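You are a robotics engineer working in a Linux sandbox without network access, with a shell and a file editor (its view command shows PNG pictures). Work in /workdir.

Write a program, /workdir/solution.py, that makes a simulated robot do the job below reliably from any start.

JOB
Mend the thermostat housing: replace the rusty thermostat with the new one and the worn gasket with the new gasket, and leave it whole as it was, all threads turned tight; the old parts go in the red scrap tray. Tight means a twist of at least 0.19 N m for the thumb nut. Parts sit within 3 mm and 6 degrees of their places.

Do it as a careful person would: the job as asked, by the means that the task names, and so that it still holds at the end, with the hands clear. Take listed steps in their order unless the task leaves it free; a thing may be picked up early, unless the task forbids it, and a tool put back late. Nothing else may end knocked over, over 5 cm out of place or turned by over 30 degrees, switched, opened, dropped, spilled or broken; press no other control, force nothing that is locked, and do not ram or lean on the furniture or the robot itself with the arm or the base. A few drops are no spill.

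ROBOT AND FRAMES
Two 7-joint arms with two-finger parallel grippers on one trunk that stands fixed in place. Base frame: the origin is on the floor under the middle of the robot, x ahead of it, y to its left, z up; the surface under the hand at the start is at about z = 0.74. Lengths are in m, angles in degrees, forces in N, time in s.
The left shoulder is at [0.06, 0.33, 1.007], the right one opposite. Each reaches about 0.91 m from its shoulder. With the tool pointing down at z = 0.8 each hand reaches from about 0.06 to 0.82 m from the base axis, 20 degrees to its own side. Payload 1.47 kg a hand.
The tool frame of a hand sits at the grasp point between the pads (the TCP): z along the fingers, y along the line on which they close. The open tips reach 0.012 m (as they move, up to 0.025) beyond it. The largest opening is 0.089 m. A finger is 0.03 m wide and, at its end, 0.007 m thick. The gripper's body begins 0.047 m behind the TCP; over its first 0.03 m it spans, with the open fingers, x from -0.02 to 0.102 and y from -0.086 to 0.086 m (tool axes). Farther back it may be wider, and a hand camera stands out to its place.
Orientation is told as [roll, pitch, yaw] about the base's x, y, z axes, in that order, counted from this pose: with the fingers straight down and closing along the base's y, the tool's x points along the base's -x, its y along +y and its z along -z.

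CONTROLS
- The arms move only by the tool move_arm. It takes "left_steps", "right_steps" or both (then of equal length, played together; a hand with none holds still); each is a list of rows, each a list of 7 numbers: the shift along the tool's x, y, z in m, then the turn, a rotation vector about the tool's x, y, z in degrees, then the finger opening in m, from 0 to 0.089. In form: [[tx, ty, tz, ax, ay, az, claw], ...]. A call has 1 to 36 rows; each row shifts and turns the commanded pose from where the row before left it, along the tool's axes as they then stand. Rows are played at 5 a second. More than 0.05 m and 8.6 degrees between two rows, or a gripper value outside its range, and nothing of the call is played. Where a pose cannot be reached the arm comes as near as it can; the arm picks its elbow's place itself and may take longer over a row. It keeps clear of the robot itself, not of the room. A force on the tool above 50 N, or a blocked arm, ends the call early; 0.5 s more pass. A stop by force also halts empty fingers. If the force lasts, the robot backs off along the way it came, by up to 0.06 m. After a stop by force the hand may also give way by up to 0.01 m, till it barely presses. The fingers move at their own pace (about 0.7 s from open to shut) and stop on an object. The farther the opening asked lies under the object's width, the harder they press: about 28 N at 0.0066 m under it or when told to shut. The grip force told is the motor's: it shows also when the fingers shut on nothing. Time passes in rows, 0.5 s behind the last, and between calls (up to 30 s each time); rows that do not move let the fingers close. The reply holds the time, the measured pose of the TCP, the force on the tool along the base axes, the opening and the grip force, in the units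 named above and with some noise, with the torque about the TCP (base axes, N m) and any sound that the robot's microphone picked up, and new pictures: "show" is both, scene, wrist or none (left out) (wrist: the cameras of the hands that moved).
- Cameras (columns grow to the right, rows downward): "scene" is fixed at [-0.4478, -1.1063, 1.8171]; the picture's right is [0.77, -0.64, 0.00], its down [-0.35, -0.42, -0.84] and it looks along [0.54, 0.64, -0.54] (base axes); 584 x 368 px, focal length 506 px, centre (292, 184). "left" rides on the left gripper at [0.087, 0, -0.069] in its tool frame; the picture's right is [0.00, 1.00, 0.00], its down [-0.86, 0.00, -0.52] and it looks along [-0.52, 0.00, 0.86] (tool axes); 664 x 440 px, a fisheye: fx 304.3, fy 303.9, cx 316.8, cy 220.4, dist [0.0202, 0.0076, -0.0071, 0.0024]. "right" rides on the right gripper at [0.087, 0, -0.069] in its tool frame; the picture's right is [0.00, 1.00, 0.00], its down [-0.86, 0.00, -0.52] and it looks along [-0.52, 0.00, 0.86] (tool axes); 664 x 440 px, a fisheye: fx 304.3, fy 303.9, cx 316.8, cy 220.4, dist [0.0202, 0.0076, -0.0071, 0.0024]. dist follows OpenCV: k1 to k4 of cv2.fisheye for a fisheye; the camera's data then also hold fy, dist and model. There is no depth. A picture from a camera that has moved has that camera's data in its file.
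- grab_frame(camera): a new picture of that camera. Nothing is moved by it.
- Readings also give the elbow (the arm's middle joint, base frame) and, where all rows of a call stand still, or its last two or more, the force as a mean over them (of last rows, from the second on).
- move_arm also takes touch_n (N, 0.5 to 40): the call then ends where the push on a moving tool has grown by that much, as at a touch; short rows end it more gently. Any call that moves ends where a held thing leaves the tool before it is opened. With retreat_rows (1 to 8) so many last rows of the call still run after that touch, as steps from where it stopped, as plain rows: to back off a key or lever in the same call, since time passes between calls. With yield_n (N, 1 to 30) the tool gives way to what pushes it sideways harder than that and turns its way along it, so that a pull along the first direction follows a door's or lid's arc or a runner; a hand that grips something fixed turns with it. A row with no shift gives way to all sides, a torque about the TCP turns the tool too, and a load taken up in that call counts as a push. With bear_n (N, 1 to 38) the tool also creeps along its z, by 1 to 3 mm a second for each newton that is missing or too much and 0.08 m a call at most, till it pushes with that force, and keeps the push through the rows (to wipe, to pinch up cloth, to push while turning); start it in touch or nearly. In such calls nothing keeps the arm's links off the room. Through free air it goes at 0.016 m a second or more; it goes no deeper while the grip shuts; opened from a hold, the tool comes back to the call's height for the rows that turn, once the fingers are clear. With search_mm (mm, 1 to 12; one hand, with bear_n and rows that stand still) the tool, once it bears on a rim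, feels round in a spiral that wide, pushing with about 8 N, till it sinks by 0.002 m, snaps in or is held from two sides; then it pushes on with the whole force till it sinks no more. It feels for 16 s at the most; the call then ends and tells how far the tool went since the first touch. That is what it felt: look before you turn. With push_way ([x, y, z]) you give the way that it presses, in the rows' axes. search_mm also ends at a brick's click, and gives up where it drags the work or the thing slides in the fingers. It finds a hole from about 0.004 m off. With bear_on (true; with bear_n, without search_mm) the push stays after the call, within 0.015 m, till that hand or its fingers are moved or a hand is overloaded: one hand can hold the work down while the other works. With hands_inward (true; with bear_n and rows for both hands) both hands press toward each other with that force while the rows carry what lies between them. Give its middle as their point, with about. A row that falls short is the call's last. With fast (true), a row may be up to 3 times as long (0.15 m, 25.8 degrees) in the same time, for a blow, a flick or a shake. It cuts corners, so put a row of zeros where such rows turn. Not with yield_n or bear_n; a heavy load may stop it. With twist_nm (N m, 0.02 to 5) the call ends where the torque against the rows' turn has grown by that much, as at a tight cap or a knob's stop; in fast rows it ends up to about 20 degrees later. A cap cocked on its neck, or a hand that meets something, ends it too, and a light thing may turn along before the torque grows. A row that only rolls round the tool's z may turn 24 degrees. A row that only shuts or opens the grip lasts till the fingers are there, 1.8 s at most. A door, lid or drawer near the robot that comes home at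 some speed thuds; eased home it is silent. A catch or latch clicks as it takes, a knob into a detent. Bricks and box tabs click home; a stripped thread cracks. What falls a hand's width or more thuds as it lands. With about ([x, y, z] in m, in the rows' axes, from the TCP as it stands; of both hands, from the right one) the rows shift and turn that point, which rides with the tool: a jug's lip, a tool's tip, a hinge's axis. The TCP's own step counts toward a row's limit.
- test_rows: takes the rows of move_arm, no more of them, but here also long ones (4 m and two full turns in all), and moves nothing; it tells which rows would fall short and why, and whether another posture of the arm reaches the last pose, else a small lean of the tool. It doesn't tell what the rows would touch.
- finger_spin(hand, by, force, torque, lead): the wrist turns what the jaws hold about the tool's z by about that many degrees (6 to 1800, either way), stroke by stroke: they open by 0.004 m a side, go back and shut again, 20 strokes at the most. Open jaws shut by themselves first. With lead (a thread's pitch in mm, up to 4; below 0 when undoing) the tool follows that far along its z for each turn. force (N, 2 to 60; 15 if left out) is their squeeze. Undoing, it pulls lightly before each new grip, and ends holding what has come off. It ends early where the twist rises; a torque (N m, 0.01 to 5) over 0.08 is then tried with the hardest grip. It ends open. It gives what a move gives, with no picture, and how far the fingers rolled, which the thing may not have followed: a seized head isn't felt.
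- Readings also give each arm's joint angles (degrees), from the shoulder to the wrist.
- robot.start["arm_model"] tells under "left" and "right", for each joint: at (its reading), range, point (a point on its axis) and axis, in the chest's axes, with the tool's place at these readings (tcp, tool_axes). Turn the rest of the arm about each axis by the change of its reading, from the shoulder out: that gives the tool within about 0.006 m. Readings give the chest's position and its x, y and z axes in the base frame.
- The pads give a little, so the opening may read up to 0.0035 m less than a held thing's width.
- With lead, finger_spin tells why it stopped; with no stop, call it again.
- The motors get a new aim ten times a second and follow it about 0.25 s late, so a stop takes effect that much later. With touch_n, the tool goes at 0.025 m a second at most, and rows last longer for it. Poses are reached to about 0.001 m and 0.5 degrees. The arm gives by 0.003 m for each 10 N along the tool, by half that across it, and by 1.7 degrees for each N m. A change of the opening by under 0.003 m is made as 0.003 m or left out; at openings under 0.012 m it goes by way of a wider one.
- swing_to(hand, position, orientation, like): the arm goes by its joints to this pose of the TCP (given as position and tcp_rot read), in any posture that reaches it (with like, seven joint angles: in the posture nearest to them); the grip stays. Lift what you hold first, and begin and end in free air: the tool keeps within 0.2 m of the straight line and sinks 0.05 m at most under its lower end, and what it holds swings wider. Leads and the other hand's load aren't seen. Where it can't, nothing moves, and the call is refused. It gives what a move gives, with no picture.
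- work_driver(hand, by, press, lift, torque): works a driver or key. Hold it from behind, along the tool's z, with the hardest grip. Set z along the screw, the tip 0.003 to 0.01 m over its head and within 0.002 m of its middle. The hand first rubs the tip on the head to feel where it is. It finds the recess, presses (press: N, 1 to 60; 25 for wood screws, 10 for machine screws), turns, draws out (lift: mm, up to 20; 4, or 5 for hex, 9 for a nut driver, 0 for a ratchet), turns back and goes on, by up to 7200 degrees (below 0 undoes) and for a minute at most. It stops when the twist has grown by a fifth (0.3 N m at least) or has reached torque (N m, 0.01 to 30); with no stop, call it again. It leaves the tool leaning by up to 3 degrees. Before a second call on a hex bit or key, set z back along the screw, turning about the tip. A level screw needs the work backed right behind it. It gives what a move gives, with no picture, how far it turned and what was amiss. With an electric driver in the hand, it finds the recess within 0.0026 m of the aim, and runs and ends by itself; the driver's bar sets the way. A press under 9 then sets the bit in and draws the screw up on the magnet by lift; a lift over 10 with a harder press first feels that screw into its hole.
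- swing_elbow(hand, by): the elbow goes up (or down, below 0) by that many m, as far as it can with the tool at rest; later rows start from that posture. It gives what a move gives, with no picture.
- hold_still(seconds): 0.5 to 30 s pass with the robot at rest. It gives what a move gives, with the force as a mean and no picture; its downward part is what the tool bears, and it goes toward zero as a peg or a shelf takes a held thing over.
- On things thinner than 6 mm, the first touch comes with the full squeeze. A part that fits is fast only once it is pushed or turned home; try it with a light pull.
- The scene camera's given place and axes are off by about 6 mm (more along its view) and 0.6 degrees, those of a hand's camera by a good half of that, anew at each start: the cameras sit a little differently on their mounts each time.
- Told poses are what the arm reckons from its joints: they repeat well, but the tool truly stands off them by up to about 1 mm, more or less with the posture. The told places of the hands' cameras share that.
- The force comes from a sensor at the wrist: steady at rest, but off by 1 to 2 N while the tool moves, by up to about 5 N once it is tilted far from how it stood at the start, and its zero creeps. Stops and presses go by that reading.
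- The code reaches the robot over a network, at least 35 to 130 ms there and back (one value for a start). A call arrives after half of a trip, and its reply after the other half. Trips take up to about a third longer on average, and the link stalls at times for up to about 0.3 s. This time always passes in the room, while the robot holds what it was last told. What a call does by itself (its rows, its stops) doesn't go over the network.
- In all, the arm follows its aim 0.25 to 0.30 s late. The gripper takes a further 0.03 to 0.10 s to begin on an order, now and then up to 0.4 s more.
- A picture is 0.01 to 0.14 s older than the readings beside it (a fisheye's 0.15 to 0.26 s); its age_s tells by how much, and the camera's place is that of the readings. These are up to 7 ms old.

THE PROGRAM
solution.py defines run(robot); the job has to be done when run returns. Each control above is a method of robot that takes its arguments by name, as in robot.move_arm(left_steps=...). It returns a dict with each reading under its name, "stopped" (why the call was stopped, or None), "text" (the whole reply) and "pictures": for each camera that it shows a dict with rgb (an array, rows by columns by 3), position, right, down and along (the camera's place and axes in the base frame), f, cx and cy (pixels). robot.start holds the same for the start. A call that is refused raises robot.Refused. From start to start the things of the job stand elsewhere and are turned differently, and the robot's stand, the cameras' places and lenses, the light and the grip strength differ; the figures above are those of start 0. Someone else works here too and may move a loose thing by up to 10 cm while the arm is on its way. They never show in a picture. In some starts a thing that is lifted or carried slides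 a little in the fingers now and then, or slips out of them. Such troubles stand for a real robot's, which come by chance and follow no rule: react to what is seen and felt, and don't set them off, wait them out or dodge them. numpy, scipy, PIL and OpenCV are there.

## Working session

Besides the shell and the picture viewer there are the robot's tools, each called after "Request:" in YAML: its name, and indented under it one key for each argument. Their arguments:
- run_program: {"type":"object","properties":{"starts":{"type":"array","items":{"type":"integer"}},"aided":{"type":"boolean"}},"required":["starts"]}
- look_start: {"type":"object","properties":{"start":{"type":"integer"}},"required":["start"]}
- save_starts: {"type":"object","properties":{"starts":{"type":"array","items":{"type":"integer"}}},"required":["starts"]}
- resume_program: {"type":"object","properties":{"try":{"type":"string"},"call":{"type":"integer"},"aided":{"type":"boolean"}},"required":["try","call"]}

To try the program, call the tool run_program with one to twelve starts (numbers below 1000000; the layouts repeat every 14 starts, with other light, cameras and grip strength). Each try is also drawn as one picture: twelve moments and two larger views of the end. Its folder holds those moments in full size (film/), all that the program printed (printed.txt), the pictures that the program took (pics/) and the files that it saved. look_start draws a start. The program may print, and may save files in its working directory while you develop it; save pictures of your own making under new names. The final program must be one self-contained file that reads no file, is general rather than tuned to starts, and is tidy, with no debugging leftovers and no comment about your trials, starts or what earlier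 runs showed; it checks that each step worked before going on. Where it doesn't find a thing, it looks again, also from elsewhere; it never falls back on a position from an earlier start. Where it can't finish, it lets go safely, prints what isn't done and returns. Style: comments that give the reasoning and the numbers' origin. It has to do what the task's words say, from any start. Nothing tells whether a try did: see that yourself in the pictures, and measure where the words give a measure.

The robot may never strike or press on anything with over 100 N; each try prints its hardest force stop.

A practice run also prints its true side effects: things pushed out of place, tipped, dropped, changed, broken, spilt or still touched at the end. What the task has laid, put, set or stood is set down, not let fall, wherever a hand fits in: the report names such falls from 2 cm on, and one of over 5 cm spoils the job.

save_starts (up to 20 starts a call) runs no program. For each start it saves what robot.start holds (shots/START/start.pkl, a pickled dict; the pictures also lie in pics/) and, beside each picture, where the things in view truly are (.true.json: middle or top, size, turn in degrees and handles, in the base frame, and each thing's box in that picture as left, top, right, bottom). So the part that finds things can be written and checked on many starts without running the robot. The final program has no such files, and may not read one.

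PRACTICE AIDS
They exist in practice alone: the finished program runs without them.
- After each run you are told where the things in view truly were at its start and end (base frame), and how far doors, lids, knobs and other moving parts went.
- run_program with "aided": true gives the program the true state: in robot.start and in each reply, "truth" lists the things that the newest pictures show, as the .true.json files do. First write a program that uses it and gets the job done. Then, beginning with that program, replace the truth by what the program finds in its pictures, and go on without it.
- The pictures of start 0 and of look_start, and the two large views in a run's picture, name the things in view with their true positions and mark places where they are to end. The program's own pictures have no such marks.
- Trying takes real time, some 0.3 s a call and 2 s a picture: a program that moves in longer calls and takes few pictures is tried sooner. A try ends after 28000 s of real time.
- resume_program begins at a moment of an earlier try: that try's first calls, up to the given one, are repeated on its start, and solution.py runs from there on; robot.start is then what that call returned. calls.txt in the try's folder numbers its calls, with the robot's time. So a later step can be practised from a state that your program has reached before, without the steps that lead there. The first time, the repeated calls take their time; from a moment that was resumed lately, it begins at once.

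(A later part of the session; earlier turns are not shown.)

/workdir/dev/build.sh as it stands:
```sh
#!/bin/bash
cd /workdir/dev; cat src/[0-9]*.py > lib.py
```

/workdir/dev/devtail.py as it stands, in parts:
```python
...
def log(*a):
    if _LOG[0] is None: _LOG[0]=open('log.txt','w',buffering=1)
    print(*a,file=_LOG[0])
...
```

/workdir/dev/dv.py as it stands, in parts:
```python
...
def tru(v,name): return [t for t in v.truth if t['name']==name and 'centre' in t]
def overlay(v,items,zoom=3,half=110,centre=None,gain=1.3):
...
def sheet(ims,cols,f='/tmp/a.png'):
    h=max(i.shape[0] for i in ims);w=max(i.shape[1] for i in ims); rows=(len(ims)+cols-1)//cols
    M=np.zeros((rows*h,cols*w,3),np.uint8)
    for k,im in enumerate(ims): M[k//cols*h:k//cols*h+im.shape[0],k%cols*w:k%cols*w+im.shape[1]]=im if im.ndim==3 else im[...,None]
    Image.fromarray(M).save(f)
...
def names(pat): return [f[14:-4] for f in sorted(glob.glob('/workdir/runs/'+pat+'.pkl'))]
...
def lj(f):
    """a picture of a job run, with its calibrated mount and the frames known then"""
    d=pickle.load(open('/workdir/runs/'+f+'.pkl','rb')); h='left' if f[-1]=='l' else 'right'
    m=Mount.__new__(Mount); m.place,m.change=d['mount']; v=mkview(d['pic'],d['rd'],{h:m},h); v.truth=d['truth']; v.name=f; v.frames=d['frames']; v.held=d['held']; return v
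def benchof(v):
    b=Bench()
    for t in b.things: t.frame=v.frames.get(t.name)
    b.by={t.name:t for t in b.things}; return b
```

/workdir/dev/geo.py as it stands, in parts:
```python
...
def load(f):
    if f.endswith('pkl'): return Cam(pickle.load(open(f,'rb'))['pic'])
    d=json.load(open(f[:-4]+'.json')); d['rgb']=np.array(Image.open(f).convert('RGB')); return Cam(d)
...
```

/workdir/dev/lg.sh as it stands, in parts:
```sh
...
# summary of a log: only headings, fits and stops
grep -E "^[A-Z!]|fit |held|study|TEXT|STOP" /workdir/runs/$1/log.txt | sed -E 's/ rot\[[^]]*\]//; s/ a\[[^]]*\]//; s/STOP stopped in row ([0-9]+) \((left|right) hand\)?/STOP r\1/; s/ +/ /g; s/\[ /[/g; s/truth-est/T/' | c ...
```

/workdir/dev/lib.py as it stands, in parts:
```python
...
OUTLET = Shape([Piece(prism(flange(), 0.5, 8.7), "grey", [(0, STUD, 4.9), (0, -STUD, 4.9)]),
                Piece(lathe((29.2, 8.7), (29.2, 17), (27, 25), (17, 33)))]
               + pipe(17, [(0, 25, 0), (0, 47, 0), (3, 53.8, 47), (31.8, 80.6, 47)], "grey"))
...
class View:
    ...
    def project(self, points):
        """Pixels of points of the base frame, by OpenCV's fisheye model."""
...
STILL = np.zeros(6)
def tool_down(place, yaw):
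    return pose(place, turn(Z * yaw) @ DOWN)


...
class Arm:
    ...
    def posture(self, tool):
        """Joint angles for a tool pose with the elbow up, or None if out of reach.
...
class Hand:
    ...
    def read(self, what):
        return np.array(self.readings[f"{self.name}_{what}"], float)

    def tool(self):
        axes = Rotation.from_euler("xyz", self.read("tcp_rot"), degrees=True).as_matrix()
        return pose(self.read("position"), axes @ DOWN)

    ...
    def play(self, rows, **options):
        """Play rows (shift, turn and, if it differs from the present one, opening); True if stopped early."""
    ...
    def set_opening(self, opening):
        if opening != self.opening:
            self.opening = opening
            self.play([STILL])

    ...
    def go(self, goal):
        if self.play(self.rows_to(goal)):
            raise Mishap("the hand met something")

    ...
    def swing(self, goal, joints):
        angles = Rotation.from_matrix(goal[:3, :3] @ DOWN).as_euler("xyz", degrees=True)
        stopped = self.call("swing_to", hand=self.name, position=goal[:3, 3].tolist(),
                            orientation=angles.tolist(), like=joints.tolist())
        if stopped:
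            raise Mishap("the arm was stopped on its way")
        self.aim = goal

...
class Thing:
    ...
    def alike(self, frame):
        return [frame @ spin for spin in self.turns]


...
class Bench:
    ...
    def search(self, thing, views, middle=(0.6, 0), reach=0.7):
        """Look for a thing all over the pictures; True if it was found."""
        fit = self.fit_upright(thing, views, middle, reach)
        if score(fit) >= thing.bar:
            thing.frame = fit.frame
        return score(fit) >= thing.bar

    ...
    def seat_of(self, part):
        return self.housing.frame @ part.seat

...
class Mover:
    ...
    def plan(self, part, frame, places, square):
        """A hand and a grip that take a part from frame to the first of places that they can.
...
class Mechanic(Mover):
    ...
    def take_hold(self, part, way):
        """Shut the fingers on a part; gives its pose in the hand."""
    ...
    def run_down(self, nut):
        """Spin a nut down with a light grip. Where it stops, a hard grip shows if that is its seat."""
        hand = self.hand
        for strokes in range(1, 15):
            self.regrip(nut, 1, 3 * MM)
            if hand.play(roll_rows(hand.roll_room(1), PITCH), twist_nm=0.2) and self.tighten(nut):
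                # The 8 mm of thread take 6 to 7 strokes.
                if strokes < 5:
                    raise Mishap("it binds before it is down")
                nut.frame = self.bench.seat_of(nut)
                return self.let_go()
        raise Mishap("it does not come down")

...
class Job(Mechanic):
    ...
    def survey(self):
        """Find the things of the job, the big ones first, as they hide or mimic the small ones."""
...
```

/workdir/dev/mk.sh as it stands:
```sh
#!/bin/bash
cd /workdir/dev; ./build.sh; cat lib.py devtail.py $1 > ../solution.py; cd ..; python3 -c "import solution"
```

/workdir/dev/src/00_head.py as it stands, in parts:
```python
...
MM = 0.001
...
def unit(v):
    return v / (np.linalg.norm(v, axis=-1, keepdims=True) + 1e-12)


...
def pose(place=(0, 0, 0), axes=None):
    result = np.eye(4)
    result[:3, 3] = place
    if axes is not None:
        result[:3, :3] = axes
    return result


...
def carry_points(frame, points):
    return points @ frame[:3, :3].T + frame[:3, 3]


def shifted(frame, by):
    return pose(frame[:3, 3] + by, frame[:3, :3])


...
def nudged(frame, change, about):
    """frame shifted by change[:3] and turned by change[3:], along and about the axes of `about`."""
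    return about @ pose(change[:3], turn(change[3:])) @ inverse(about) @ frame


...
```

```bash
cd /workdir/dev; python3 - <<'E'
from dv import *
import os,re
for r in sorted(glob.glob('/workdir/runs/0[12][17]_start*')):
    r=os.path.basename(r)
    if not r.startswith(('017','021')): continue
    G={'left':[],'right':[]}
    for n in names(r+'/[0-9]*'):
        d=pickle.load(open('/workdir/runs/'+n+'.pkl','rb')); h='left' if n[-1]=='l' else 'right'
        if d['held']: G[h].append(d['rd'][h+'_gripper_force'])
    L=open(f'/workdir/runs/{r}/log.txt').read()
    T=[float(x) for x in re.findall(r'twist_nm=0.3 .* T(\S+) J7 \S+ \n',L)]
    print(r,{h:np.round(np.median(g),1) for h,g in G.items() if g},'stops',len(re.findall(r'twist_nm=0.3 .*STOP',L)),'no stop',len(T),np.round(T,2)[:14])
print([t for t in d['truth'] if 'nut' in t['name']])
E
cd ..; grep -E "twist_nm|^TIGHTEN|TEXT|^CHECK|^RUN" runs/021_start104/log.txt | sed -E 's/ rot\[[^]]*\]//; s/ +/ /g; s/\[ /[/g; s/d\[[^]]*\]//; s/the torque grew.*//; s/a\[0. 0. //; s/twist_nm//;s/stopped in//' | cut -c1-130 | grep STOP
```

```text
017_start1 {'left': np.float64(22.4), 'right': np.float64(22.2)} stops 2 no stop 6 [0.02 0.04 0.03 0.03 0.02 0.02]
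017_start10 {'left': np.float64(24.9)} stops 0 no stop 0 []
017_start12 {'left': np.float64(25.4)} stops 0 no stop 0 []
017_start13 {'left': np.float64(24.6), 'right': np.float64(25.4)} stops 3 no stop 0 []
017_start2 {'left': np.float64(22.7), 'right': np.float64(24.4)} stops 3 no stop 0 []
017_start7 {'left': np.float64(24.7), 'right': np.float64(27.1)} stops 3 no stop 0 []
021_start100 {'left': np.float64(25.1), 'right': np.float64(27.2)} stops 4 no stop 0 []
021_start101 {'left': np.float64(25.0), 'right': np.float64(25.0)} stops 4 no stop 6 [ 0.05 -0.03 -0.02  0.25  0.19  0.2 ]
021_start102 {'left': np.float64(19.6), 'right': np.float64(21.0)} stops 0 no stop 54 [0.11 0.21 0.16 0.19 0.13 0.18 0.23 0.15 0.18 0.17 0.11 0.17 0.28 0.19]
021_start103 {'left': np.float64(25.9), 'right': np.float64(25.0)} stops 4 no stop 3 [0.   0.01 0.04]
021_start104 {'left': np.float64(18.4), 'right': np.float64(20.3)} stops 2 no stop 21 [0.16 0.19 0.21 0.21 0.03 0.03 0.04 0.18 0.21 0.14 0.13 0.24 0.15 0.13]
021_start106 {'left': np.float64(24.9), 'right': np.float64(26.2)} stops 4 no stop 3 [-0.01  0.    0.  ]
021_start107 {'left': np.float64(22.6), 'right': np.float64(22.4)} stops 4 no stop 0 []
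021_start108 {'left': np.float64(24.5)} stops 0 no stop 0 []
021_start109 {'left': np.float64(25.1), 'right': np.float64(25.7)} stops 4 no stop 0 []
021_start110 {'left': np.float64(24.6), 'right': np.float64(28.0)} stops 4 no stop 0 []
021_start112 {'left': np.float64(25.6), 'right': np.float64(28.0)} stops 4 no stop 0 []
021_start117 {'left': np.float64(24.8), 'right': np.float64(25.1)} stops 4 no stop 3 [0.01 0.   0.02]
[{'name': 'thumb nut', 'centre': [0.545, 0.024, 0.834], 'size': [0.026, 0.026, 0.032], 'yaw': 13.0, 'tilt': 0, 'foot_top_z': [0.818, 0.85]}, {'name': 'thumb nut', 'centre': [0.545, -0.084, 0.834], 'size': [0.026, 0.026, 0.032], 'yaw': 39.0, 'tilt': 0, 'foot_top_z': [0.818, 0.85]}]
 322 632.1 l 13r  295.7] =0.2 -> [646.9 221.5 866.4] w25.5 F[1. -2.4 0. ] T-0.06 J7 -44 STOP  row 10 (left hand): 
 332 656.1 l 13r  308.6] =0.2 -> [645.2 226.2 867.1] w25.5 F[-1.4 2.7 0.3] T-0.11 J7 117 STOP  row 3 (left hand): 
 378 760.2 l 13r  294.3] =0.2 -> [646.9 115.2 866.8] w25.5 F[0.4 -0.3 -0.4] T-0.01 J7 3 STOP  row 8 (left hand): 
 400 814.2 l 13r  295.4] =0.2 -> [646.4 117.9 866.5] w25.5 F[0.2 2.4 -0.7] T-0.09 J7 95 STOP  row 4 (left hand): 
 410 837.1 l 13r  308.5] =0.2 -> [644. 113.2 867.1] w25.5 F[1.3 1. -0.6] T-0.11 J7 75 STOP  row 4 (left hand): 
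 420 859.7 l 13r  309.] =0.2 -> [645.9 116. 867.2] w25.5 F[0.5 2.1 -0.7] T-0.11 J7 109 STOP  row 4 (left hand): 
 430 883.2 l 13r  309.1] =0.2 -> [645.3 113. 866.9] w25.5 F[1.9 1.8 -0.5] T-0.07 J7 95 STOP  row 3 (left hand): 
 468 943.7 l 8r  32.] =0.3 -> [646.4 223.1 867.3] w25.5 F[0.1 0.2 -0.4] T-0.08 J7 139 STOP  row 5 (left hand): 
 485 966.6 l 8r  32.] =0.3 -> [646.3 115. 867.5] w25.5 F[0. -0.2 -0.1] T0.03 J7 135 STOP  row 7 (left hand): 
```

```bash
cd /workdir; python3 - <<'E'
import re,glob,os
for r in sorted(glob.glob('runs/021_start*')+glob.glob('runs/017_start*')):
    L=open(r+'/log.txt').read().split('\n'); k=0
    for i,l in enumerate(L):
        if l.startswith('RUN_DOWN'): k=0; nut=l[9:14]; done=False
        if 'twist_nm=0.2' in l:
            k+=1
            if 'STOP' in l and not done:
                nx=[x for x in L[i+1:i+9] if 'twist_nm=0.3' in x]
                T=[float(re.search(r' T(\S+)',x)[1]) for x in nx]
                free=len(T)==3 and max(T)<0.08; done=not free
                l2=re.sub(r' +',' ',l)
                print(r[5:],nut,k,'FALSE' if free else 'real ',re.search(r'^ ?\d+ \S+ \w',l2)[0],re.search(r'-> .* J7 \S+',l2)[0],re.search(r'row \d+',l)[0])
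E
```

```text
017_start1 left  7 real   306 579.4 r -> [594.5 24.5 864.3] rot[ -0.1 0.2 179.4] w25.6 F[-1.8 -1.3 -0.6] T-0.07 J7 20 row 9
017_start1 right 6 real   358 682.8 r -> [594.5 -83.4 865. ] rot[ -0.1 0.2 152.8] w25.6 F[-0.3 -1.4 -0.4] T0.02 J7 37 row 10
017_start13 left  7 real   333 622.6 r -> [643.7 22.9 864.9] rot[ 0.1 0.1 -153.7] w25.5 F[-1.8 -1.1 1.1] T-0.07 J7 -4 row 8
017_start13 right 7 real   389 737.4 r -> [644.9 -84.5 864.7] rot[ -0.5 -0.1 145.1] w25.5 F[1.1 0.4 0.8] T-0.07 J7 42 row 10
017_start2 left  7 real   294 567.8 l -> [645. 75.5 864.8] rot[ 0.1 -0.1 103.9] w25.8 F[ 0.6 0.2 -0.6] T-0.12 J7 -39 row 10
017_start2 right 7 real   349 677.6 l -> [645.1 -33.8 865. ] rot[ -0.1 0. 146.9] w25.5 F[-1.5 0.7 -0.2] T-0.08 J7 7 row 8
017_start7 left  7 real   415 738.9 l -> [646.1 228.6 864.6] rot[-0.4 -0.1 73.8] w25.5 F[0.6 0.1 0.3] T-0.06 J7 -82 row 11
017_start7 right 7 real   467 849.4 l -> [644.8 117.8 866.1] rot[ -0.2 -0.2 100.8] w25.5 F[-1.4 2. -0.1] T-0.07 J7 -47 row 10
021_start100 left  7 real   312 572.9 l -> [644.6 75.2 864.5] rot[ 0. 0.1 119.4] w25.5 F[0.5 1.3 0. ] T-0.07 J7 -24 row 10
021_start100 right 7 real   370 684.6 l -> [644.7 -33.4 864.9] rot[ -0.1 0.1 142.2] w25.5 F[0.1 0. 0.1] T-0.04 J7 2 row 8
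021_start101 left  7 real   303 574.7 r -> [546. 23.4 864.6] rot[ -0.3 -0.1 160.9] w25.6 F[ 1.9 0.2 -0.9] T-0.10 J7 40 row 10
021_start101 right 7 FALSE  361 690.0 r -> [545. -83.9 865.8] rot[ -0.2 0. -26.7] w25.6 F[-0.1 -1.4 -0.1] T-0.04 J7 -127 row 3
021_start101 right 8 real   371 708.6 r -> [545.1 -84.1 865.4] rot[ 0.2 -0.2 -41.2] w25.6 F[ 0.2 -1.1 -0.4] T-0.20 J7 -113 row 4
021_start102 left  7 real   311 594.8 l -> [594.9 224.1 864.9] rot[ -0.2 0.1 116.1] w25.7 F[ 0.2 -0.3 0. ] T-0.04 J7 -41 row 10
021_start102 right 7 real   409 813.1 l -> [594. 114.3 864.9] rot[-0.1 -0.3 71.8] w25.7 F[-1.1 -0.5 0.1] T-0.09 J7 -70 row 11
021_start103 left  7 real   309 586.0 r -> [545.3 24.6 865.1] rot[ 0.4 0.1 174. ] w25.6 F[-0.9 -1.7 1.1] T-0.10 J7 29 row 10
021_start103 right 7 FALSE  367 701.7 r -> [545.3 -83.5 865.5] rot[ 0.1 0.1 -26.6] w25.6 F[-1. -0.7 1. ] T-0.01 J7 -128 row 3
021_start103 right 8 real   377 717.9 r -> [544.7 -83. 866.3] rot[ 0. -0.2 -36. ] w25.6 F[0. 0.8 0.1] T-0.14 J7 -118 row 4
021_start104 left  7 real   322 632.1 l -> [646.9 221.5 866.4] rot[ 0. 0.2 112. ] w25.5 F[ 1. -2.4 0. ] T-0.06 J7 -44 row 10
021_start104 right 4 FALSE  378 760.2 l -> [646.9 115.2 866.8] rot[ 0.1 -0.3 154.4] w25.5 F[ 0.4 -0.3 -0.4] T-0.01 J7 3 row 8
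021_start104 right 8 real   400 814.2 l -> [646.4 117.9 866.5] rot[ 0.2 0.4 -107. ] w25.5 F[ 0.2 2.4 -0.7] T-0.09 J7 95 row 4
021_start106 left  7 real   305 582.4 l -> [595.3 124.3 865.2] rot[ 0. 0. 123.] w25.6 F[-0.7 1. 0.7] T-0.07 J7 -25 row 10
021_start106 right 6 FALSE  356 683.5 l -> [594.9 16.6 865.9] rot[ 0. 0.1 141.1] w25.6 F[0.9 1. 0.1] T0.01 J7 3 row 8
021_start106 right 7 real   366 703.0 l -> [595.3 16.4 865.9] rot[-0.1 -0.3 68.2] w25.6 F[ 0.6 0.9 -0.7] T-0.21 J7 -64 row 12
021_start107 left  7 real   301 586.5 r -> [595.3 24.6 864.9] rot[ -0.3 0.1 179.7] w25.7 F[ 0.9 0.7 -0.1] T-0.05 J7 20 row 9
021_start107 right 7 real   360 706.1 r -> [594.9 -83.4 864.7] rot[ 0.2 -0.3 164.4] w25.7 F[-2.5 -0.8 1.5] T-0.06 J7 27 row 10
021_start109 left  7 real   304 606.9 l -> [594.5 75.2 865.2] rot[ 0. -0.2 104.7] w25.7 F[ 1.5 0.4 -0.1] T-0.10 J7 -36 row 10
021_start109 right 7 real   438 882.4 r -> [594.7 -33.5 864.1] rot[ 0.2 -0.3 171.2] w25.7 F[-1.1 -0.7 1. ] T-0.01 J7 25 row 10
021_start110 left  7 real   327 622.5 l -> [696.2 222.5 865.5] rot[ -0.2 0.5 131.7] w25.5 F[ 1.3 -0.8 0.6] T-0.09 J7 -27 row 10
021_start110 right 7 real   379 731.7 l -> [694.8 115.9 864.9] rot[ 0. 0.2 144.2] w25.5 F[-0.1 0.7 0.4] T-0.05 J7 -8 row 9
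021_start112 left  7 real   325 644.9 l -> [643.6 173.4 863.8] rot[-0.2 0.1 28.8] w26.0 F[-0.1 -0.3 0.1] T-0.12 J7 -116 row 13
021_start112 right 7 real   381 756.2 l -> [644.3 67.2 863.8] rot[ 0.3 -0.2 111.1] w26.0 F[0.8 0.2 0.3] T-0.08 J7 -32 row 10
021_start117 left  7 real   302 564.1 r -> [545.4 23.3 864.6] rot[ -0.4 0. 155.2] w26.0 F[ 0.5 -0.2 0.2] T-0.05 J7 46 row 10
021_start117 right 6 FALSE  352 664.9 r -> [543.9 -84.1 865. ] rot[ -0.1 -0.1 153. ] w26.0 F[0.6 0.3 0.6] T0.03 J7 44 row 10
021_start117 right 7 real   362 685.0 r -> [544.6 -84.4 865.2] rot[ 0. -0.3 179.9] w25.6 F[-0.2 0.6 0.9] T-0.07 J7 18 row 9
```

```bash
cd /workdir/dev; python3 - <<'E'
from dv import *
ims=[]
for r in('021_start117','021_start110'):
    ns=names(r+'/[0-9]*')
    for n in ns[:2]:
        v=lj(n); b=benchof(lj(ns[2]))
        ims.append(overlay(v,[(OUTLET,b.outlet.frame)],3.2,80,gain=1.5))
for n in names('018_start12/26[35]*'):
    v=lj(n); t=tru(v,'water outlet')[0]; ims.append(overlay(v,[],2.56,100,centre=v.project(np.array(t['centre'])),gain=1.5))
sheet(ims,3)
print([t for t in lj(ns[2]).truth if 'outlet' in t['name']])
E
```

```text
[{'name': 'water outlet', 'centre': [0.7, 0.17, 0.855], 'size': [0.138, 0.085, 0.095], 'yaw': -90.0, 'tilt': 0, 'foot_top_z': [0.808, 0.903]}]
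```

View /tmp/a.png

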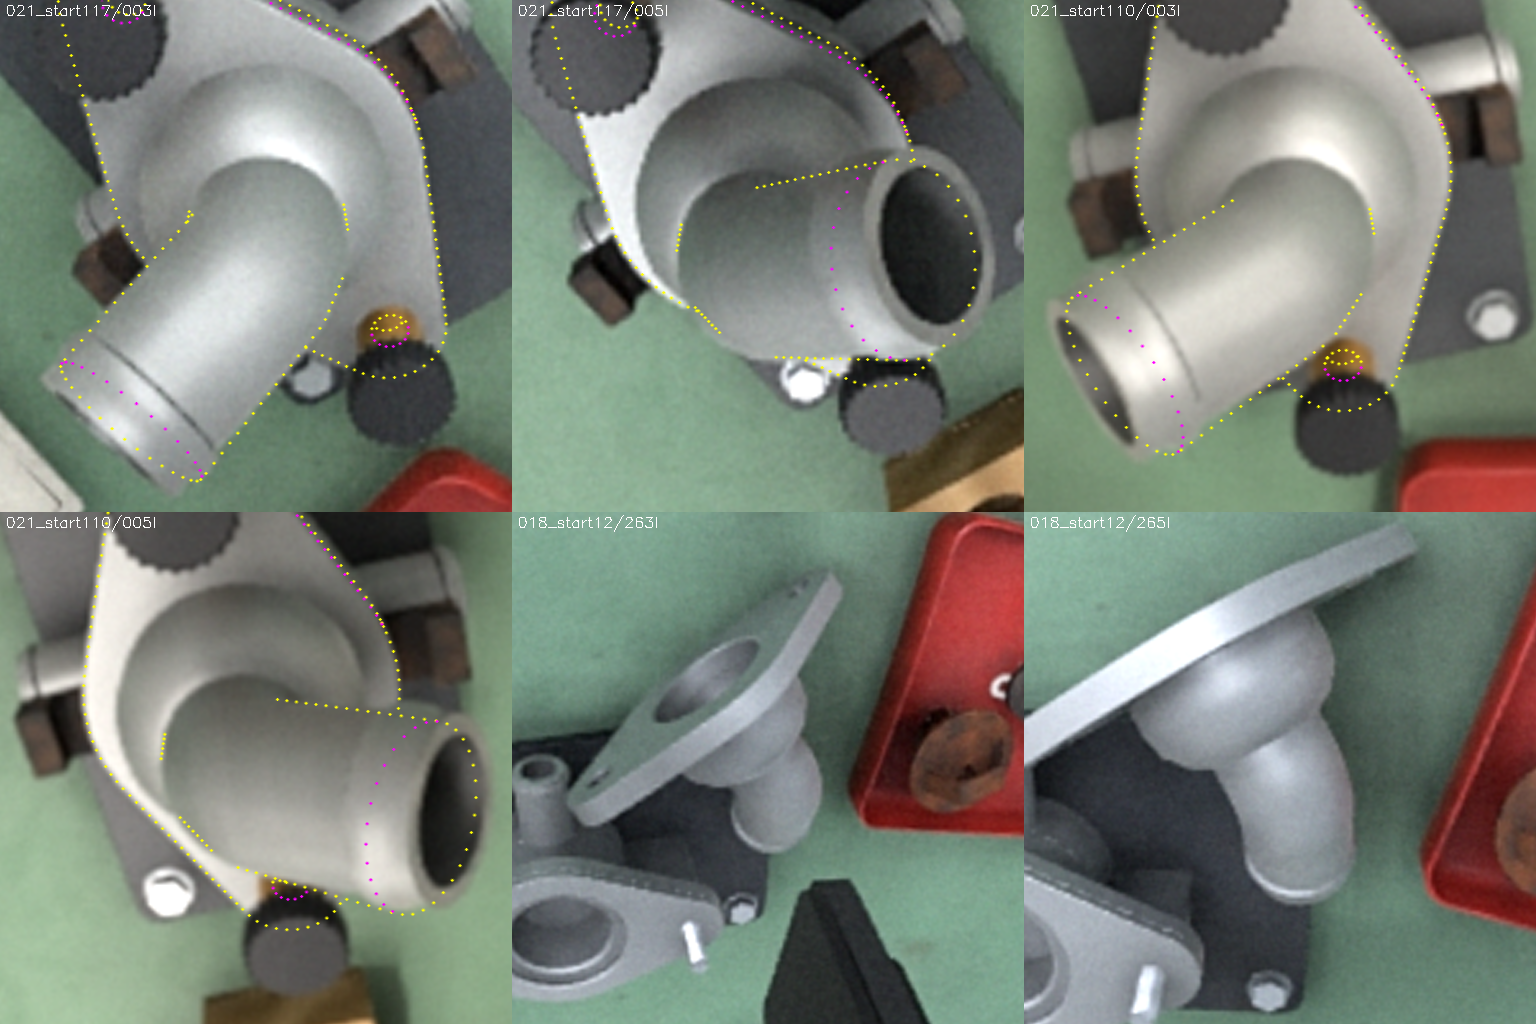

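```bash
cd /workdir/dev; cat > e2.py <<'E'

def _run(robot):
    job=Job(robot); b=job.bench; job.survey(); nut=b.nuts[1]
    way=job.plan(nut,nut.frame,[nut.alike(nut.frame)],True); job.take_hold(nut,way); h=job.hand
    S=b.seat_of(nut)[:3,3]
    def at(yaw,height,lean=0):
        away=unit(S*(1,1,0)-carry_points(b.housing.frame,np.array([0.03,0,0]))*(1,1,0))
        t=tool_down(S+Z*height*MM,yaw); return nudged(t,np.r_[0,0,0,np.cross(Z,away)*lean],pose(S+Z*0.027))
    def yaw(): return h.read('tcp_rot')[2]
    h.set_opening(0.034); h.go(shifted(h.aim,Z*0.015))
    def goto(y,height,lean=0):
        h.go(shifted(h.aim,Z*(S[2]+0.06-h.aim[2,3]))); g=at(y,60,lean); h.swing(g,h.arm.posture(g)); h.go(at(y,height,lean))
    def series(tag,n,step):
        h.play([STILL,STILL]); T0=h.read('torque')[2]; T=[];F=[]
        for k in range(n):
            h.play([(0,0,0,0,0,step)]); T.append(h.read('torque')[2]-T0); F.append(np.linalg.norm(h.read('force')[:2]))
        print(tag,'grip',h.read('gripper_force'),'T',np.round(T,2),'F',np.round(F[-4:],1))
    goto(70,48.5); h.set_opening(0.0157); series('undo first',14,-1.5); h.set_opening(0.034)
    for height,op in((48.5,.0157),(50.5,.0157),(45,.0157),(42,.0157),(45,0)):
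        goto(80,height); h.set_opening(op); series(f'tighten {height} {op}',12,2.5); h.set_opening(0.034)
    goto(70,45); h.set_opening(0.0157); series('undo again',14,-1.5); h.set_opening(0.034)
    goto(80,45); r=robot.finger_spin(hand=h.name,by=60,force=60,torque=0.4); print(r['text'][:500]); h.readings.update(r); h.aim=h.tool(); h.opening=0; h.set_opening(0.034)
    for op in(0.029,0.034):
        h.set_opening(op)
        for height,lean in((51,0),(48.5,0),(46,0),(43,0),(47,2.5),(44,2.5)):
            out=[]
            for y0,step in((-130,4),(60,-4)):
                goto(y0,height,lean); st=h.play([(0,0,0,0,0,step)]*36,twist_nm=0.07); out.append(round(yaw()) if st else None)
            print('open',op,'height',height,'lean',lean,'stops at',out)
    h.go(shifted(h.aim,Z*0.05))
E
./mk.sh e2.py
```

```text
(no output)
```

Request:
run_program:
  starts: [104,117]
  aided: true

```text
start 104: the program ran to its end; ended at 414 s after 251 calls; force stops 0; side effects: none; picture: runs/022_start104/film.png
truly, at the start (base frame, m): new thermostat middle [0.466, 0.053, 0.763], turned 147.0 degrees; new gasket middle [0.678, -0.242, 0.757], turned 103.0 degrees; water outlet middle [0.65, 0.17, 0.855], turned -90.0 degrees; thumb nut middle [0.645, 0.224, 0.834], turned -90.0 degrees; thumb nut middle [0.645, 0.116, 0.834], turned -90.0 degrees; worn gasket middle [0.645, 0.17, 0.81], turned -90.0 degrees; red scrap tray top [0.751, 0.452, 0.744], turned -121.0 degrees; belt pulley middle [0.517, -0.23, 0.749], turned -92.0 degrees
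truly, at the end (base frame, m): new thermostat middle [0.466, 0.053, 0.763], turned 147.0 degrees; new gasket middle [0.678, -0.242, 0.757], turned 103.0 degrees; water outlet middle [0.65, 0.17, 0.855], turned -90.0 degrees; thumb nut middle [0.645, 0.224, 0.834], turned -90.0 degrees; thumb nut middle [0.645, 0.116, 0.834], turned -104.0 degrees; worn gasket middle [0.645, 0.17, 0.81], turned -90.0 degrees; red scrap tray top [0.751, 0.452, 0.744], turned -121.0 degrees; drilled block middle [0.625, -0.04, 0.756], turned -90.0 degrees; ribbed board middle [0.639, -0.175, 0.748], turned -77.0 degrees; thermostat leaflet middle [1.0, 0.04, 0.873], turned -106.0 degrees; red scrap tray middle [0.751, 0.452, 0.752], turned -121.0 degrees; belt pulley middle [0.517, -0.23, 0.749], turned -92.0 degrees
undo first grip 19.3 T [-0.1  -0.07 -0.06 -0.06 -0.05 -0.05 -0.06 -0.04 -0.04 -0.05 -0.05 -0.03 -0.03 -0.03] F [3.6 3.7 4.  3.8]
tighten 48.5 0.0157 grip 18.1 T [0.03 0.04 0.05 0.06 0.08 0.08 0.09 0.1  0.11 0.11 0.16 0.15] F [3.5 3.6 3.  3.5]
tighten 50.5 0.0157 grip 18.4 T [0.12 0.14 0.16 0.17 0.21 0.22 0.27 0.23 0.18 0.19 0.14 0.14] F [3.2 2.9 4.1 3.6]
tighten 45 0.0157 grip 18.8 T [0.16 0.15 0.08 0.12 0.17 0.17 0.21 0.23 0.17 0.19 0.17 0.13] F [3.4 3.5 3.8 2.7]
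tighten 42 0.0157 grip 18.4 T [0.17 0.15 0.13 0.11 0.12 0.16 0.2  0.2  0.19 0.18 0.16 0.14] F [3.3 4.3 3.1 3. ]
tighten 45 0 grip 21.3 T [0.18 0.17 0.15 0.11 0.11 0.16 0.15 0.24 0.2  0.21 0.18 0.13] F [3.9 4.  4.  3.5]
undo again grip 18.8 T [-0.17 -0.16 -0.16 -0.14 -0.13 -0.09 -0.09 -0.05 -0.08 -0.11 -0.09 -0.13 -0.15 -0.17] F [3.5 2.7 4.2 3.3]
t: 158.2
left_position: [0.6458, 0.1155, 0.8642]
left_tcp_rot: [0.1, -0.2, 20.0]
left_force: [0.4, 0.3, 0.0]
left_mean force: [0.3, 0.21, 0.0]
left_torque: [-0.06, 0.06, 0.0]
left_width: 0.0385
left_gripper_force: 0.0
left_joint angles: [3.9, 37.3, 21.8, 84.4, -15.2, 61.1, -131.0]
left_elbow: [0.2749, 0.2959, 1.211]
right_position: [0.2999, -0.4601, 1.0798]
right_tcp_rot: [-0.1, 0.0, -90.0]
right_force: [0.2, -0.7, 0.3]
right_mean force: [0.03, -0.62, 0.3]
right_torque: [0.11, 0.04, 0.0]
right_w
open 0.029 height 51 lean 0 stops at [None, None]
open 0.029 height 48.5 lean 0 stops at [None, None]
open 0.029 height 46 lean 0 stops at [156, None]
open 0.029 height 43 lean 0 stops at [162, 141]
open 0.029 height 47 lean 2.5 stops at [None, None]
open 0.029 height 44 lean 2.5 stops at [None, None]
open 0.034 height 51 lean 0 stops at [None, None]
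open 0.034 height 48.5 lean 0 stops at [None, None]
open 0.034 height 46 lean 0 stops at [159, 157]
open 0.034 height 43 lean 0 stops at [165, 140]
open 0.034 height 47 lean 2.5 stops at [None, None]
open 0.034 height 44 lean 2.5 stops at [156, None]

start 117: the program ran to its end; ended at 414 s after 250 calls; force stops 0; side effects: none; picture: runs/022_start117/film.png
truly, at the start (base frame, m): new thermostat middle [0.611, -0.225, 0.763], turned -79.0 degrees; new gasket middle [0.596, -0.473, 0.757], turned 90.0 degrees; water outlet middle [0.55, -0.03, 0.855], turned -90.0 degrees; thumb nut middle [0.545, 0.024, 0.834], turned -90.0 degrees; thumb nut middle [0.545, -0.084, 0.834], turned -90.0 degrees; worn gasket middle [0.545, -0.03, 0.81], turned -90.0 degrees; red scrap tray top [0.61, 0.244, 0.744], turned -72.0 degrees
truly, at the end (base frame, m): new thermostat middle [0.611, -0.225, 0.763], turned -79.0 degrees; new gasket middle [0.596, -0.473, 0.757], turned 90.0 degrees; water outlet middle [0.55, -0.03, 0.855], turned -90.0 degrees; thumb nut middle [0.545, 0.024, 0.834], turned -90.0 degrees; thumb nut middle [0.545, -0.084, 0.834], turned -106.0 degrees; worn gasket middle [0.545, -0.03, 0.81], turned -90.0 degrees; red scrap tray top [0.61, 0.244, 0.744], turned -72.0 degrees; drilled block middle [0.525, -0.24, 0.756], turned -90.0 degrees; thermostat leaflet middle [0.783, -0.154, 0.873], turned -95.0 degrees; belt pulley middle [0.417, -0.43, 0.749], turned -92.0 degrees; ribbed board middle [0.555, -0.416, 0.748], turned -60.0 degrees; red scrap tray middle [0.61, 0.244, 0.752], turned -72.0 degrees
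undo first grip 25.8 T [-0.09 -0.08 -0.07 -0.07 -0.08 -0.07 -0.06 -0.05 -0.05 -0.05 -0.05 -0.04 -0.04 -0.04] F [0.4 0.4 0.1 0.1]
tighten 48.5 0.0157 grip 25.1 T [0.02 0.02 0.02 0.03 0.03 0.03 0.06 0.07 0.07 0.12 0.13 0.18] F [1.3 2.6 1.6 0.8]
tighten 50.5 0.0157 grip 25.4 T [0.1  0.16 0.17 0.21 0.21 0.25 0.25 0.29 0.23 0.18 0.18 0.15] F [0.1 0.7 0.2 0.4]
tighten 45 0.0157 grip 25.3 T [0.19 0.15 0.13 0.09 0.08 0.06 0.16 0.21 0.22 0.16 0.17 0.12] F [0.1 0.2 0.5 0.4]
tighten 42 0.0157 grip 24.6 T [0.16 0.13 0.1  0.11 0.05 0.08 0.13 0.17 0.2  0.15 0.14 0.11] F [0.4 1.  0.2 1. ]
tighten 45 0 grip 28.0 T [0.21 0.18 0.12 0.11 0.09 0.05 0.1  0.17 0.24 0.2  0.18 0.16] F [0.4 0.4 0.7 1. ]
undo again grip 24.7 T [-0.18 -0.2  -0.2  -0.18 -0.16 -0.12 -0.12 -0.15 -0.18 -0.22 -0.19 -0.2  -0.26 -0.22] F [0.1 0.3 0.5 0.7]
t: 155.6
left_position: [0.5451, -0.0838, 0.8627]
left_tcp_rot: [0.0, -0.2, 19.8]
left_force: [0.3, 0.1, 0.1]
left_mean force: [0.3, 0.07, 0.22]
left_torque: [-0.01, 0.06, -0.01]
left_width: 0.0384
left_gripper_force: 0.1
left_joint angles: [24.4, 40.6, 22.7, 79.6, -16.5, 63.0, -110.6]
left_elbow: [0.2589, 0.2179, 1.198]
right_position: [0.2999, -0.4597, 1.0797]
right_tcp_rot: [-0.3, 0.0, -90.1]
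right_force: [0.3, -0.3, 0.7]
right_mean force: [0.52, -0.18, 0.74]
right_torque: [0.05, 0.05, -0.01]
open 0.029 height 51 lean 0 stops at [None, None]
open 0.029 height 48.5 lean 0 stops at [None, None]
open 0.029 height 46 lean 0 stops at [144, 154]
open 0.029 height 43 lean 0 stops at [162, 137]
open 0.029 height 47 lean 2.5 stops at [None, None]
open 0.029 height 44 lean 2.5 stops at [None, None]
open 0.034 height 51 lean 0 stops at [None, None]
open 0.034 height 48.5 lean 0 stops at [None, None]
open 0.034 height 46 lean 0 stops at [154, 154]
open 0.034 height 43 lean 0 stops at [164, 136]
open 0.034 height 47 lean 2.5 stops at [None, None]
open 0.034 height 44 lean 2.5 stops at [None, None]
```

```bash
cd /workdir; f(){ sed -E 's/ +/ /g; s/\[ /[/g' | cut -c1-210; }; grep -E "fit new gasket" runs/021_start106/log.txt | head -5 | f; echo; awk '/SET_DOWN water outlet/{c++} c==1' runs/021_start112/log.txt | head -16 | f; echo; grep -B2 -A0 "slipped" runs/021_start109/log.txt runs/021_start112/log.txt | f; grep -E "fit right thumb nut" runs/021_start109/log.txt | f | sed -n 3,22p
```

```text
 fit new gasket q0.85 l0.82 s0.84 [735.7 -365.5 752.6] yaw 32.1 tilt 9.3 | truth-est [-1.7 2.5 2.4] yaw 31 tilt 8
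 fit new gasket q0.05 l0.03 s0.04 [735.2 -365.5 753.1] yaw 32.7 tilt 9.3 | truth-est [42.8 -76.5 -7.1] yaw 28 tilt 0
 fit new gasket q0.07 l0.06 s0.06 [732.8 -360. 754.3] yaw 38.7 tilt 7.0 | truth-est [45.2 -82. -8.3] yaw 28 tilt 0
 fit new gasket q0.92 l0.94 s0.93 [777.7 -441.8 745. ] yaw 28.2 tilt 0.1 | truth-est [0.3 -0.2 1. ] yaw 28 tilt 0
 fit new gasket q0.83 l0.97 s0.89 [777.4 -441.8 745.1] yaw 28.1 tilt 0.2 | truth-est [0.6 -0.2 0.9] yaw 28 tilt 0

SET_DOWN water outlet
 133 269.9 l swing_to -> [432.2 131.2 859.9] rot[0.1 0. 14.8] w34.1 F[0. 0.2 -2.3] T0.01 J7 -137 
 134 270.6 l 1r d[0. 0. 0.] a[0. 0. 0.] show=wrist -> [432.6 131.2 859.8] rot[0.1 0. 14.8] w34.1 F[0. 0.3 -2.4] m-2.4 T0.01 J7 -137 
 fit water outlet q0.66 l0.64 s0.65 [432.5 131.2 841.6] yaw 15.1 tilt 0.2 | truth-est [2.5 0.8 0.4] yaw 15 tilt 0
 fit water outlet q0.67 l0.64 s0.65 [432.6 131.1 841.7] yaw 15.2 tilt 0.4 | truth-est [2.4 0.9 0.3] yaw 15 tilt 0
 held [2.9 -0.1 64.9] [0. 0.2 -0.3] nominal [3. 0. 65.]
 135 271.6 l 1r d[0.3 0. 0.1] a[-0. -0.2 0.3] -> [432.6 131.2 859.8] rot[0.1 0. 14.8] w34.1 F[0. 0.3 -2.4] T0.01 J7 -137 
 136 274.2 l 10r d[0.2 -0. 47. ] a[0. 0. 0.] touch_n=5 -> [432.7 130.6 812.7] rot[0.1 -0.1 14.8] w34.1 F[-0.3 0.2 -1.2] T0.01 J7 -136 
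 137 275.3 l 10r d[0. -0. 14.] a[0. 0. 0.] touch_n=2.5 -> [432.8 130.7 812.8] rot[0.1 0. 14.8] w34.1 F[0.1 0.2 -2.2] T0.00 J7 -136 STOP stopped in row 3 (left hand): the force on the tool changed by as much as 
 138 277.6 l 9r d[0. 0.1 -40. ] a[0. 0. 0.] touch_n=15 -> [432.9 130.8 852.5] rot[0.1 -0.1 14.8] w34.1 F[0.1 0.2 -2.2] T0.00 J7 -137 
!!! Mishap set_down something lies where it was to go
FREE_HAND

runs/021_start109/log.txt-SET_DOWN right thumb nut
runs/021_start109/log.txt- 112 235.9 l swing_to -> [390. -199.8 838.5] rot[0. 0.2 -135. ] w15.6 F[0.2 0.2 0.1] T0.00 J7 103 STOP stopped (left hand): the held thing left the tool; the commanded pose is now the 
runs/021_start109/log.txt:!!! Mishap set_down it slipped out of the fingers
--
runs/021_start109/log.txt- 320 631.5 l 1r d[0. 0. 0.] a[0. 0. 0.] -> [385. -202. 782.3] rot[0. 0.4 -134.9] w25.7 F[0.5 -0.2 0.4] m0.4 T0.00 J7 104 
runs/021_start109/log.txt- 321 634.5 l 14r d[0.2 -0.2 -55. ] a[0. 0. 0.] touch_n=15 -> [385.2 -201.8 832.8] rot[0. 0.4 -134.9] w15.6 F[0.8 -0.1 0. ] T0.01 J7 104 STOP stopped in row 13 (left hand): the held thi
runs/021_start109/log.txt:!!! Mishap pick it slipped out of the fingers
--
runs/021_start112/log.txt- 192 367.2 l 1r d[0. 0. 0.] a[0. 0. 0.] -> [438.3 -57.1 799.7] rot[-0.2 -0.1 177.7] w12.0 F[0. 0. 0.5] m0.4 T0.00 J7 44 
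runs/021_start112/log.txt- 193 368.9 l 14r d[-0.1 -0.1 -55. ] a[0. 0. 0.] touch_n=15 -> [438.4 -57.3 825.5] rot[-0.2 -0.1 177.7] w2.3 F[0. 0.2 0.3] T-0.01 J7 44 STOP stopped in row 7 (left hand): the held thing
runs/021_start112/log.txt:!!! Mishap pick it slipped out of the fingers
 fit right thumb nut q0.63 l0.48 s0.55 [386.6 -200.9 755.1] yaw 0.0 tilt 0.0 | truth-est [-0.6 -1.1 0.9] yaw 146 tilt 0
 fit right thumb nut q0.53 l0.80 s0.65 [385.7 -205. 755.2] yaw -6.1 tilt 15.7 | truth-est [0.3 3. 0.8] yaw 146 tilt 0
 fit right thumb nut q0.74 l0.65 s0.69 [385.9 -201.3 754.8] yaw -0.0 tilt 0.0 | truth-est [0.1 -0.7 1.2] yaw 146 tilt 0
 fit right thumb nut q0.67 l0.63 s0.65 [385.9 -201.1 755.1] yaw 2.6 tilt 1.9 | truth-est [0.1 -0.9 0.9] yaw 146 tilt 0
 fit right thumb nut q0.78 l0.68 s0.72 [385.6 -202.1 754.9] yaw -135.0 tilt 0.0 | truth-est [0.4 0.1 1.1] yaw 146 tilt 0
 fit right thumb nut q0.78 l0.69 s0.74 [385.4 -202.3 754.6] yaw -135.0 tilt 0.0 | truth-est [0.6 0.3 1.4] yaw 146 tilt 0
 fit right thumb nut q0.36 l0.49 s0.42 [352.1 -154.3 755.1] yaw -0.0 tilt 0.0 | truth-est [-0.1 -1.7 0.9] yaw 114 tilt 180
 fit right thumb nut q0.78 l0.77 s0.77 [352.1 -155. 756. ] yaw 22.3 tilt 178.4 | truth-est [-0.1 -1. 0. ] yaw 114 tilt 180
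 fit right thumb nut q0.34 l0.35 s0.35 [349.3 -151.4 755.6] yaw 0.0 tilt 0.0 | truth-est [2.7 -4.6 0.4] yaw 114 tilt 180
 fit right thumb nut q0.81 l0.66 s0.73 [351.8 -155.1 756.3] yaw -89.6 tilt 179.2 | truth-est [0.2 -0.9 -0.3] yaw 114 tilt 180
 fit right thumb nut q0.74 l0.73 s0.73 [351.4 -155.2 756.3] yaw -74.6 tilt 179.2 | truth-est [0.6 -0.8 -0.3] yaw 114 tilt 180
 fit right thumb nut q0.75 l0.73 s0.74 [351.4 -155.2 756.1] yaw -74.6 tilt 179.2 | truth-est [0.6 -0.8 -0.1] yaw 114 tilt 180
 fit right thumb nut q0.71 l0.64 s0.68 [420.1 -100.8 813.1] yaw -77.7 tilt 120.3 | truth-est [0.9 -1.2 -0.1] yaw 120 tilt 121
 fit right thumb nut q0.82 l0.63 s0.72 [420.8 -101.8 812.7] yaw -78.1 tilt 121.1 | truth-est [0.2 -0.2 0.3] yaw 120 tilt 121
 fit right thumb nut q0.21 l0.10 s0.15 [420.2 -100.5 758.7] yaw -77.6 tilt 120.0 | truth-est [-6.2 13.5 -6.7] yaw 119 tilt 78
 fit right thumb nut q0.38 l0.55 s0.45 [413.9 -87.8 758.1] yaw -77.6 tilt 120.0 | truth-est [0.1 0.8 -6.1] yaw 119 tilt 78
 fit right thumb nut q0.36 l0.39 s0.37 [414.2 -88.4 758.1] yaw -77.6 tilt 120.0 | truth-est [-0.2 1.4 -6.1] yaw 119 tilt 78
 fit right thumb nut q0.42 l0.44 s0.43 [413.3 -86.9 757.9] yaw -77.6 tilt 120.0 | truth-est [0.7 -0.1 -5.9] yaw 119 tilt 78
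 fit right thumb nut q0.26 l0.31 s0.28 [450. -170. 806.] yaw -152.3 tilt 80.0 | truth-est [4. -1. -4.] yaw 163 tilt 38
 fit right thumb nut q0.51 l0.68 s0.59 [455.6 -170.6 797.9] yaw -177.8 tilt 57.3 | truth-est [-1.6 -0.4 4.1] yaw 163 tilt 38
```

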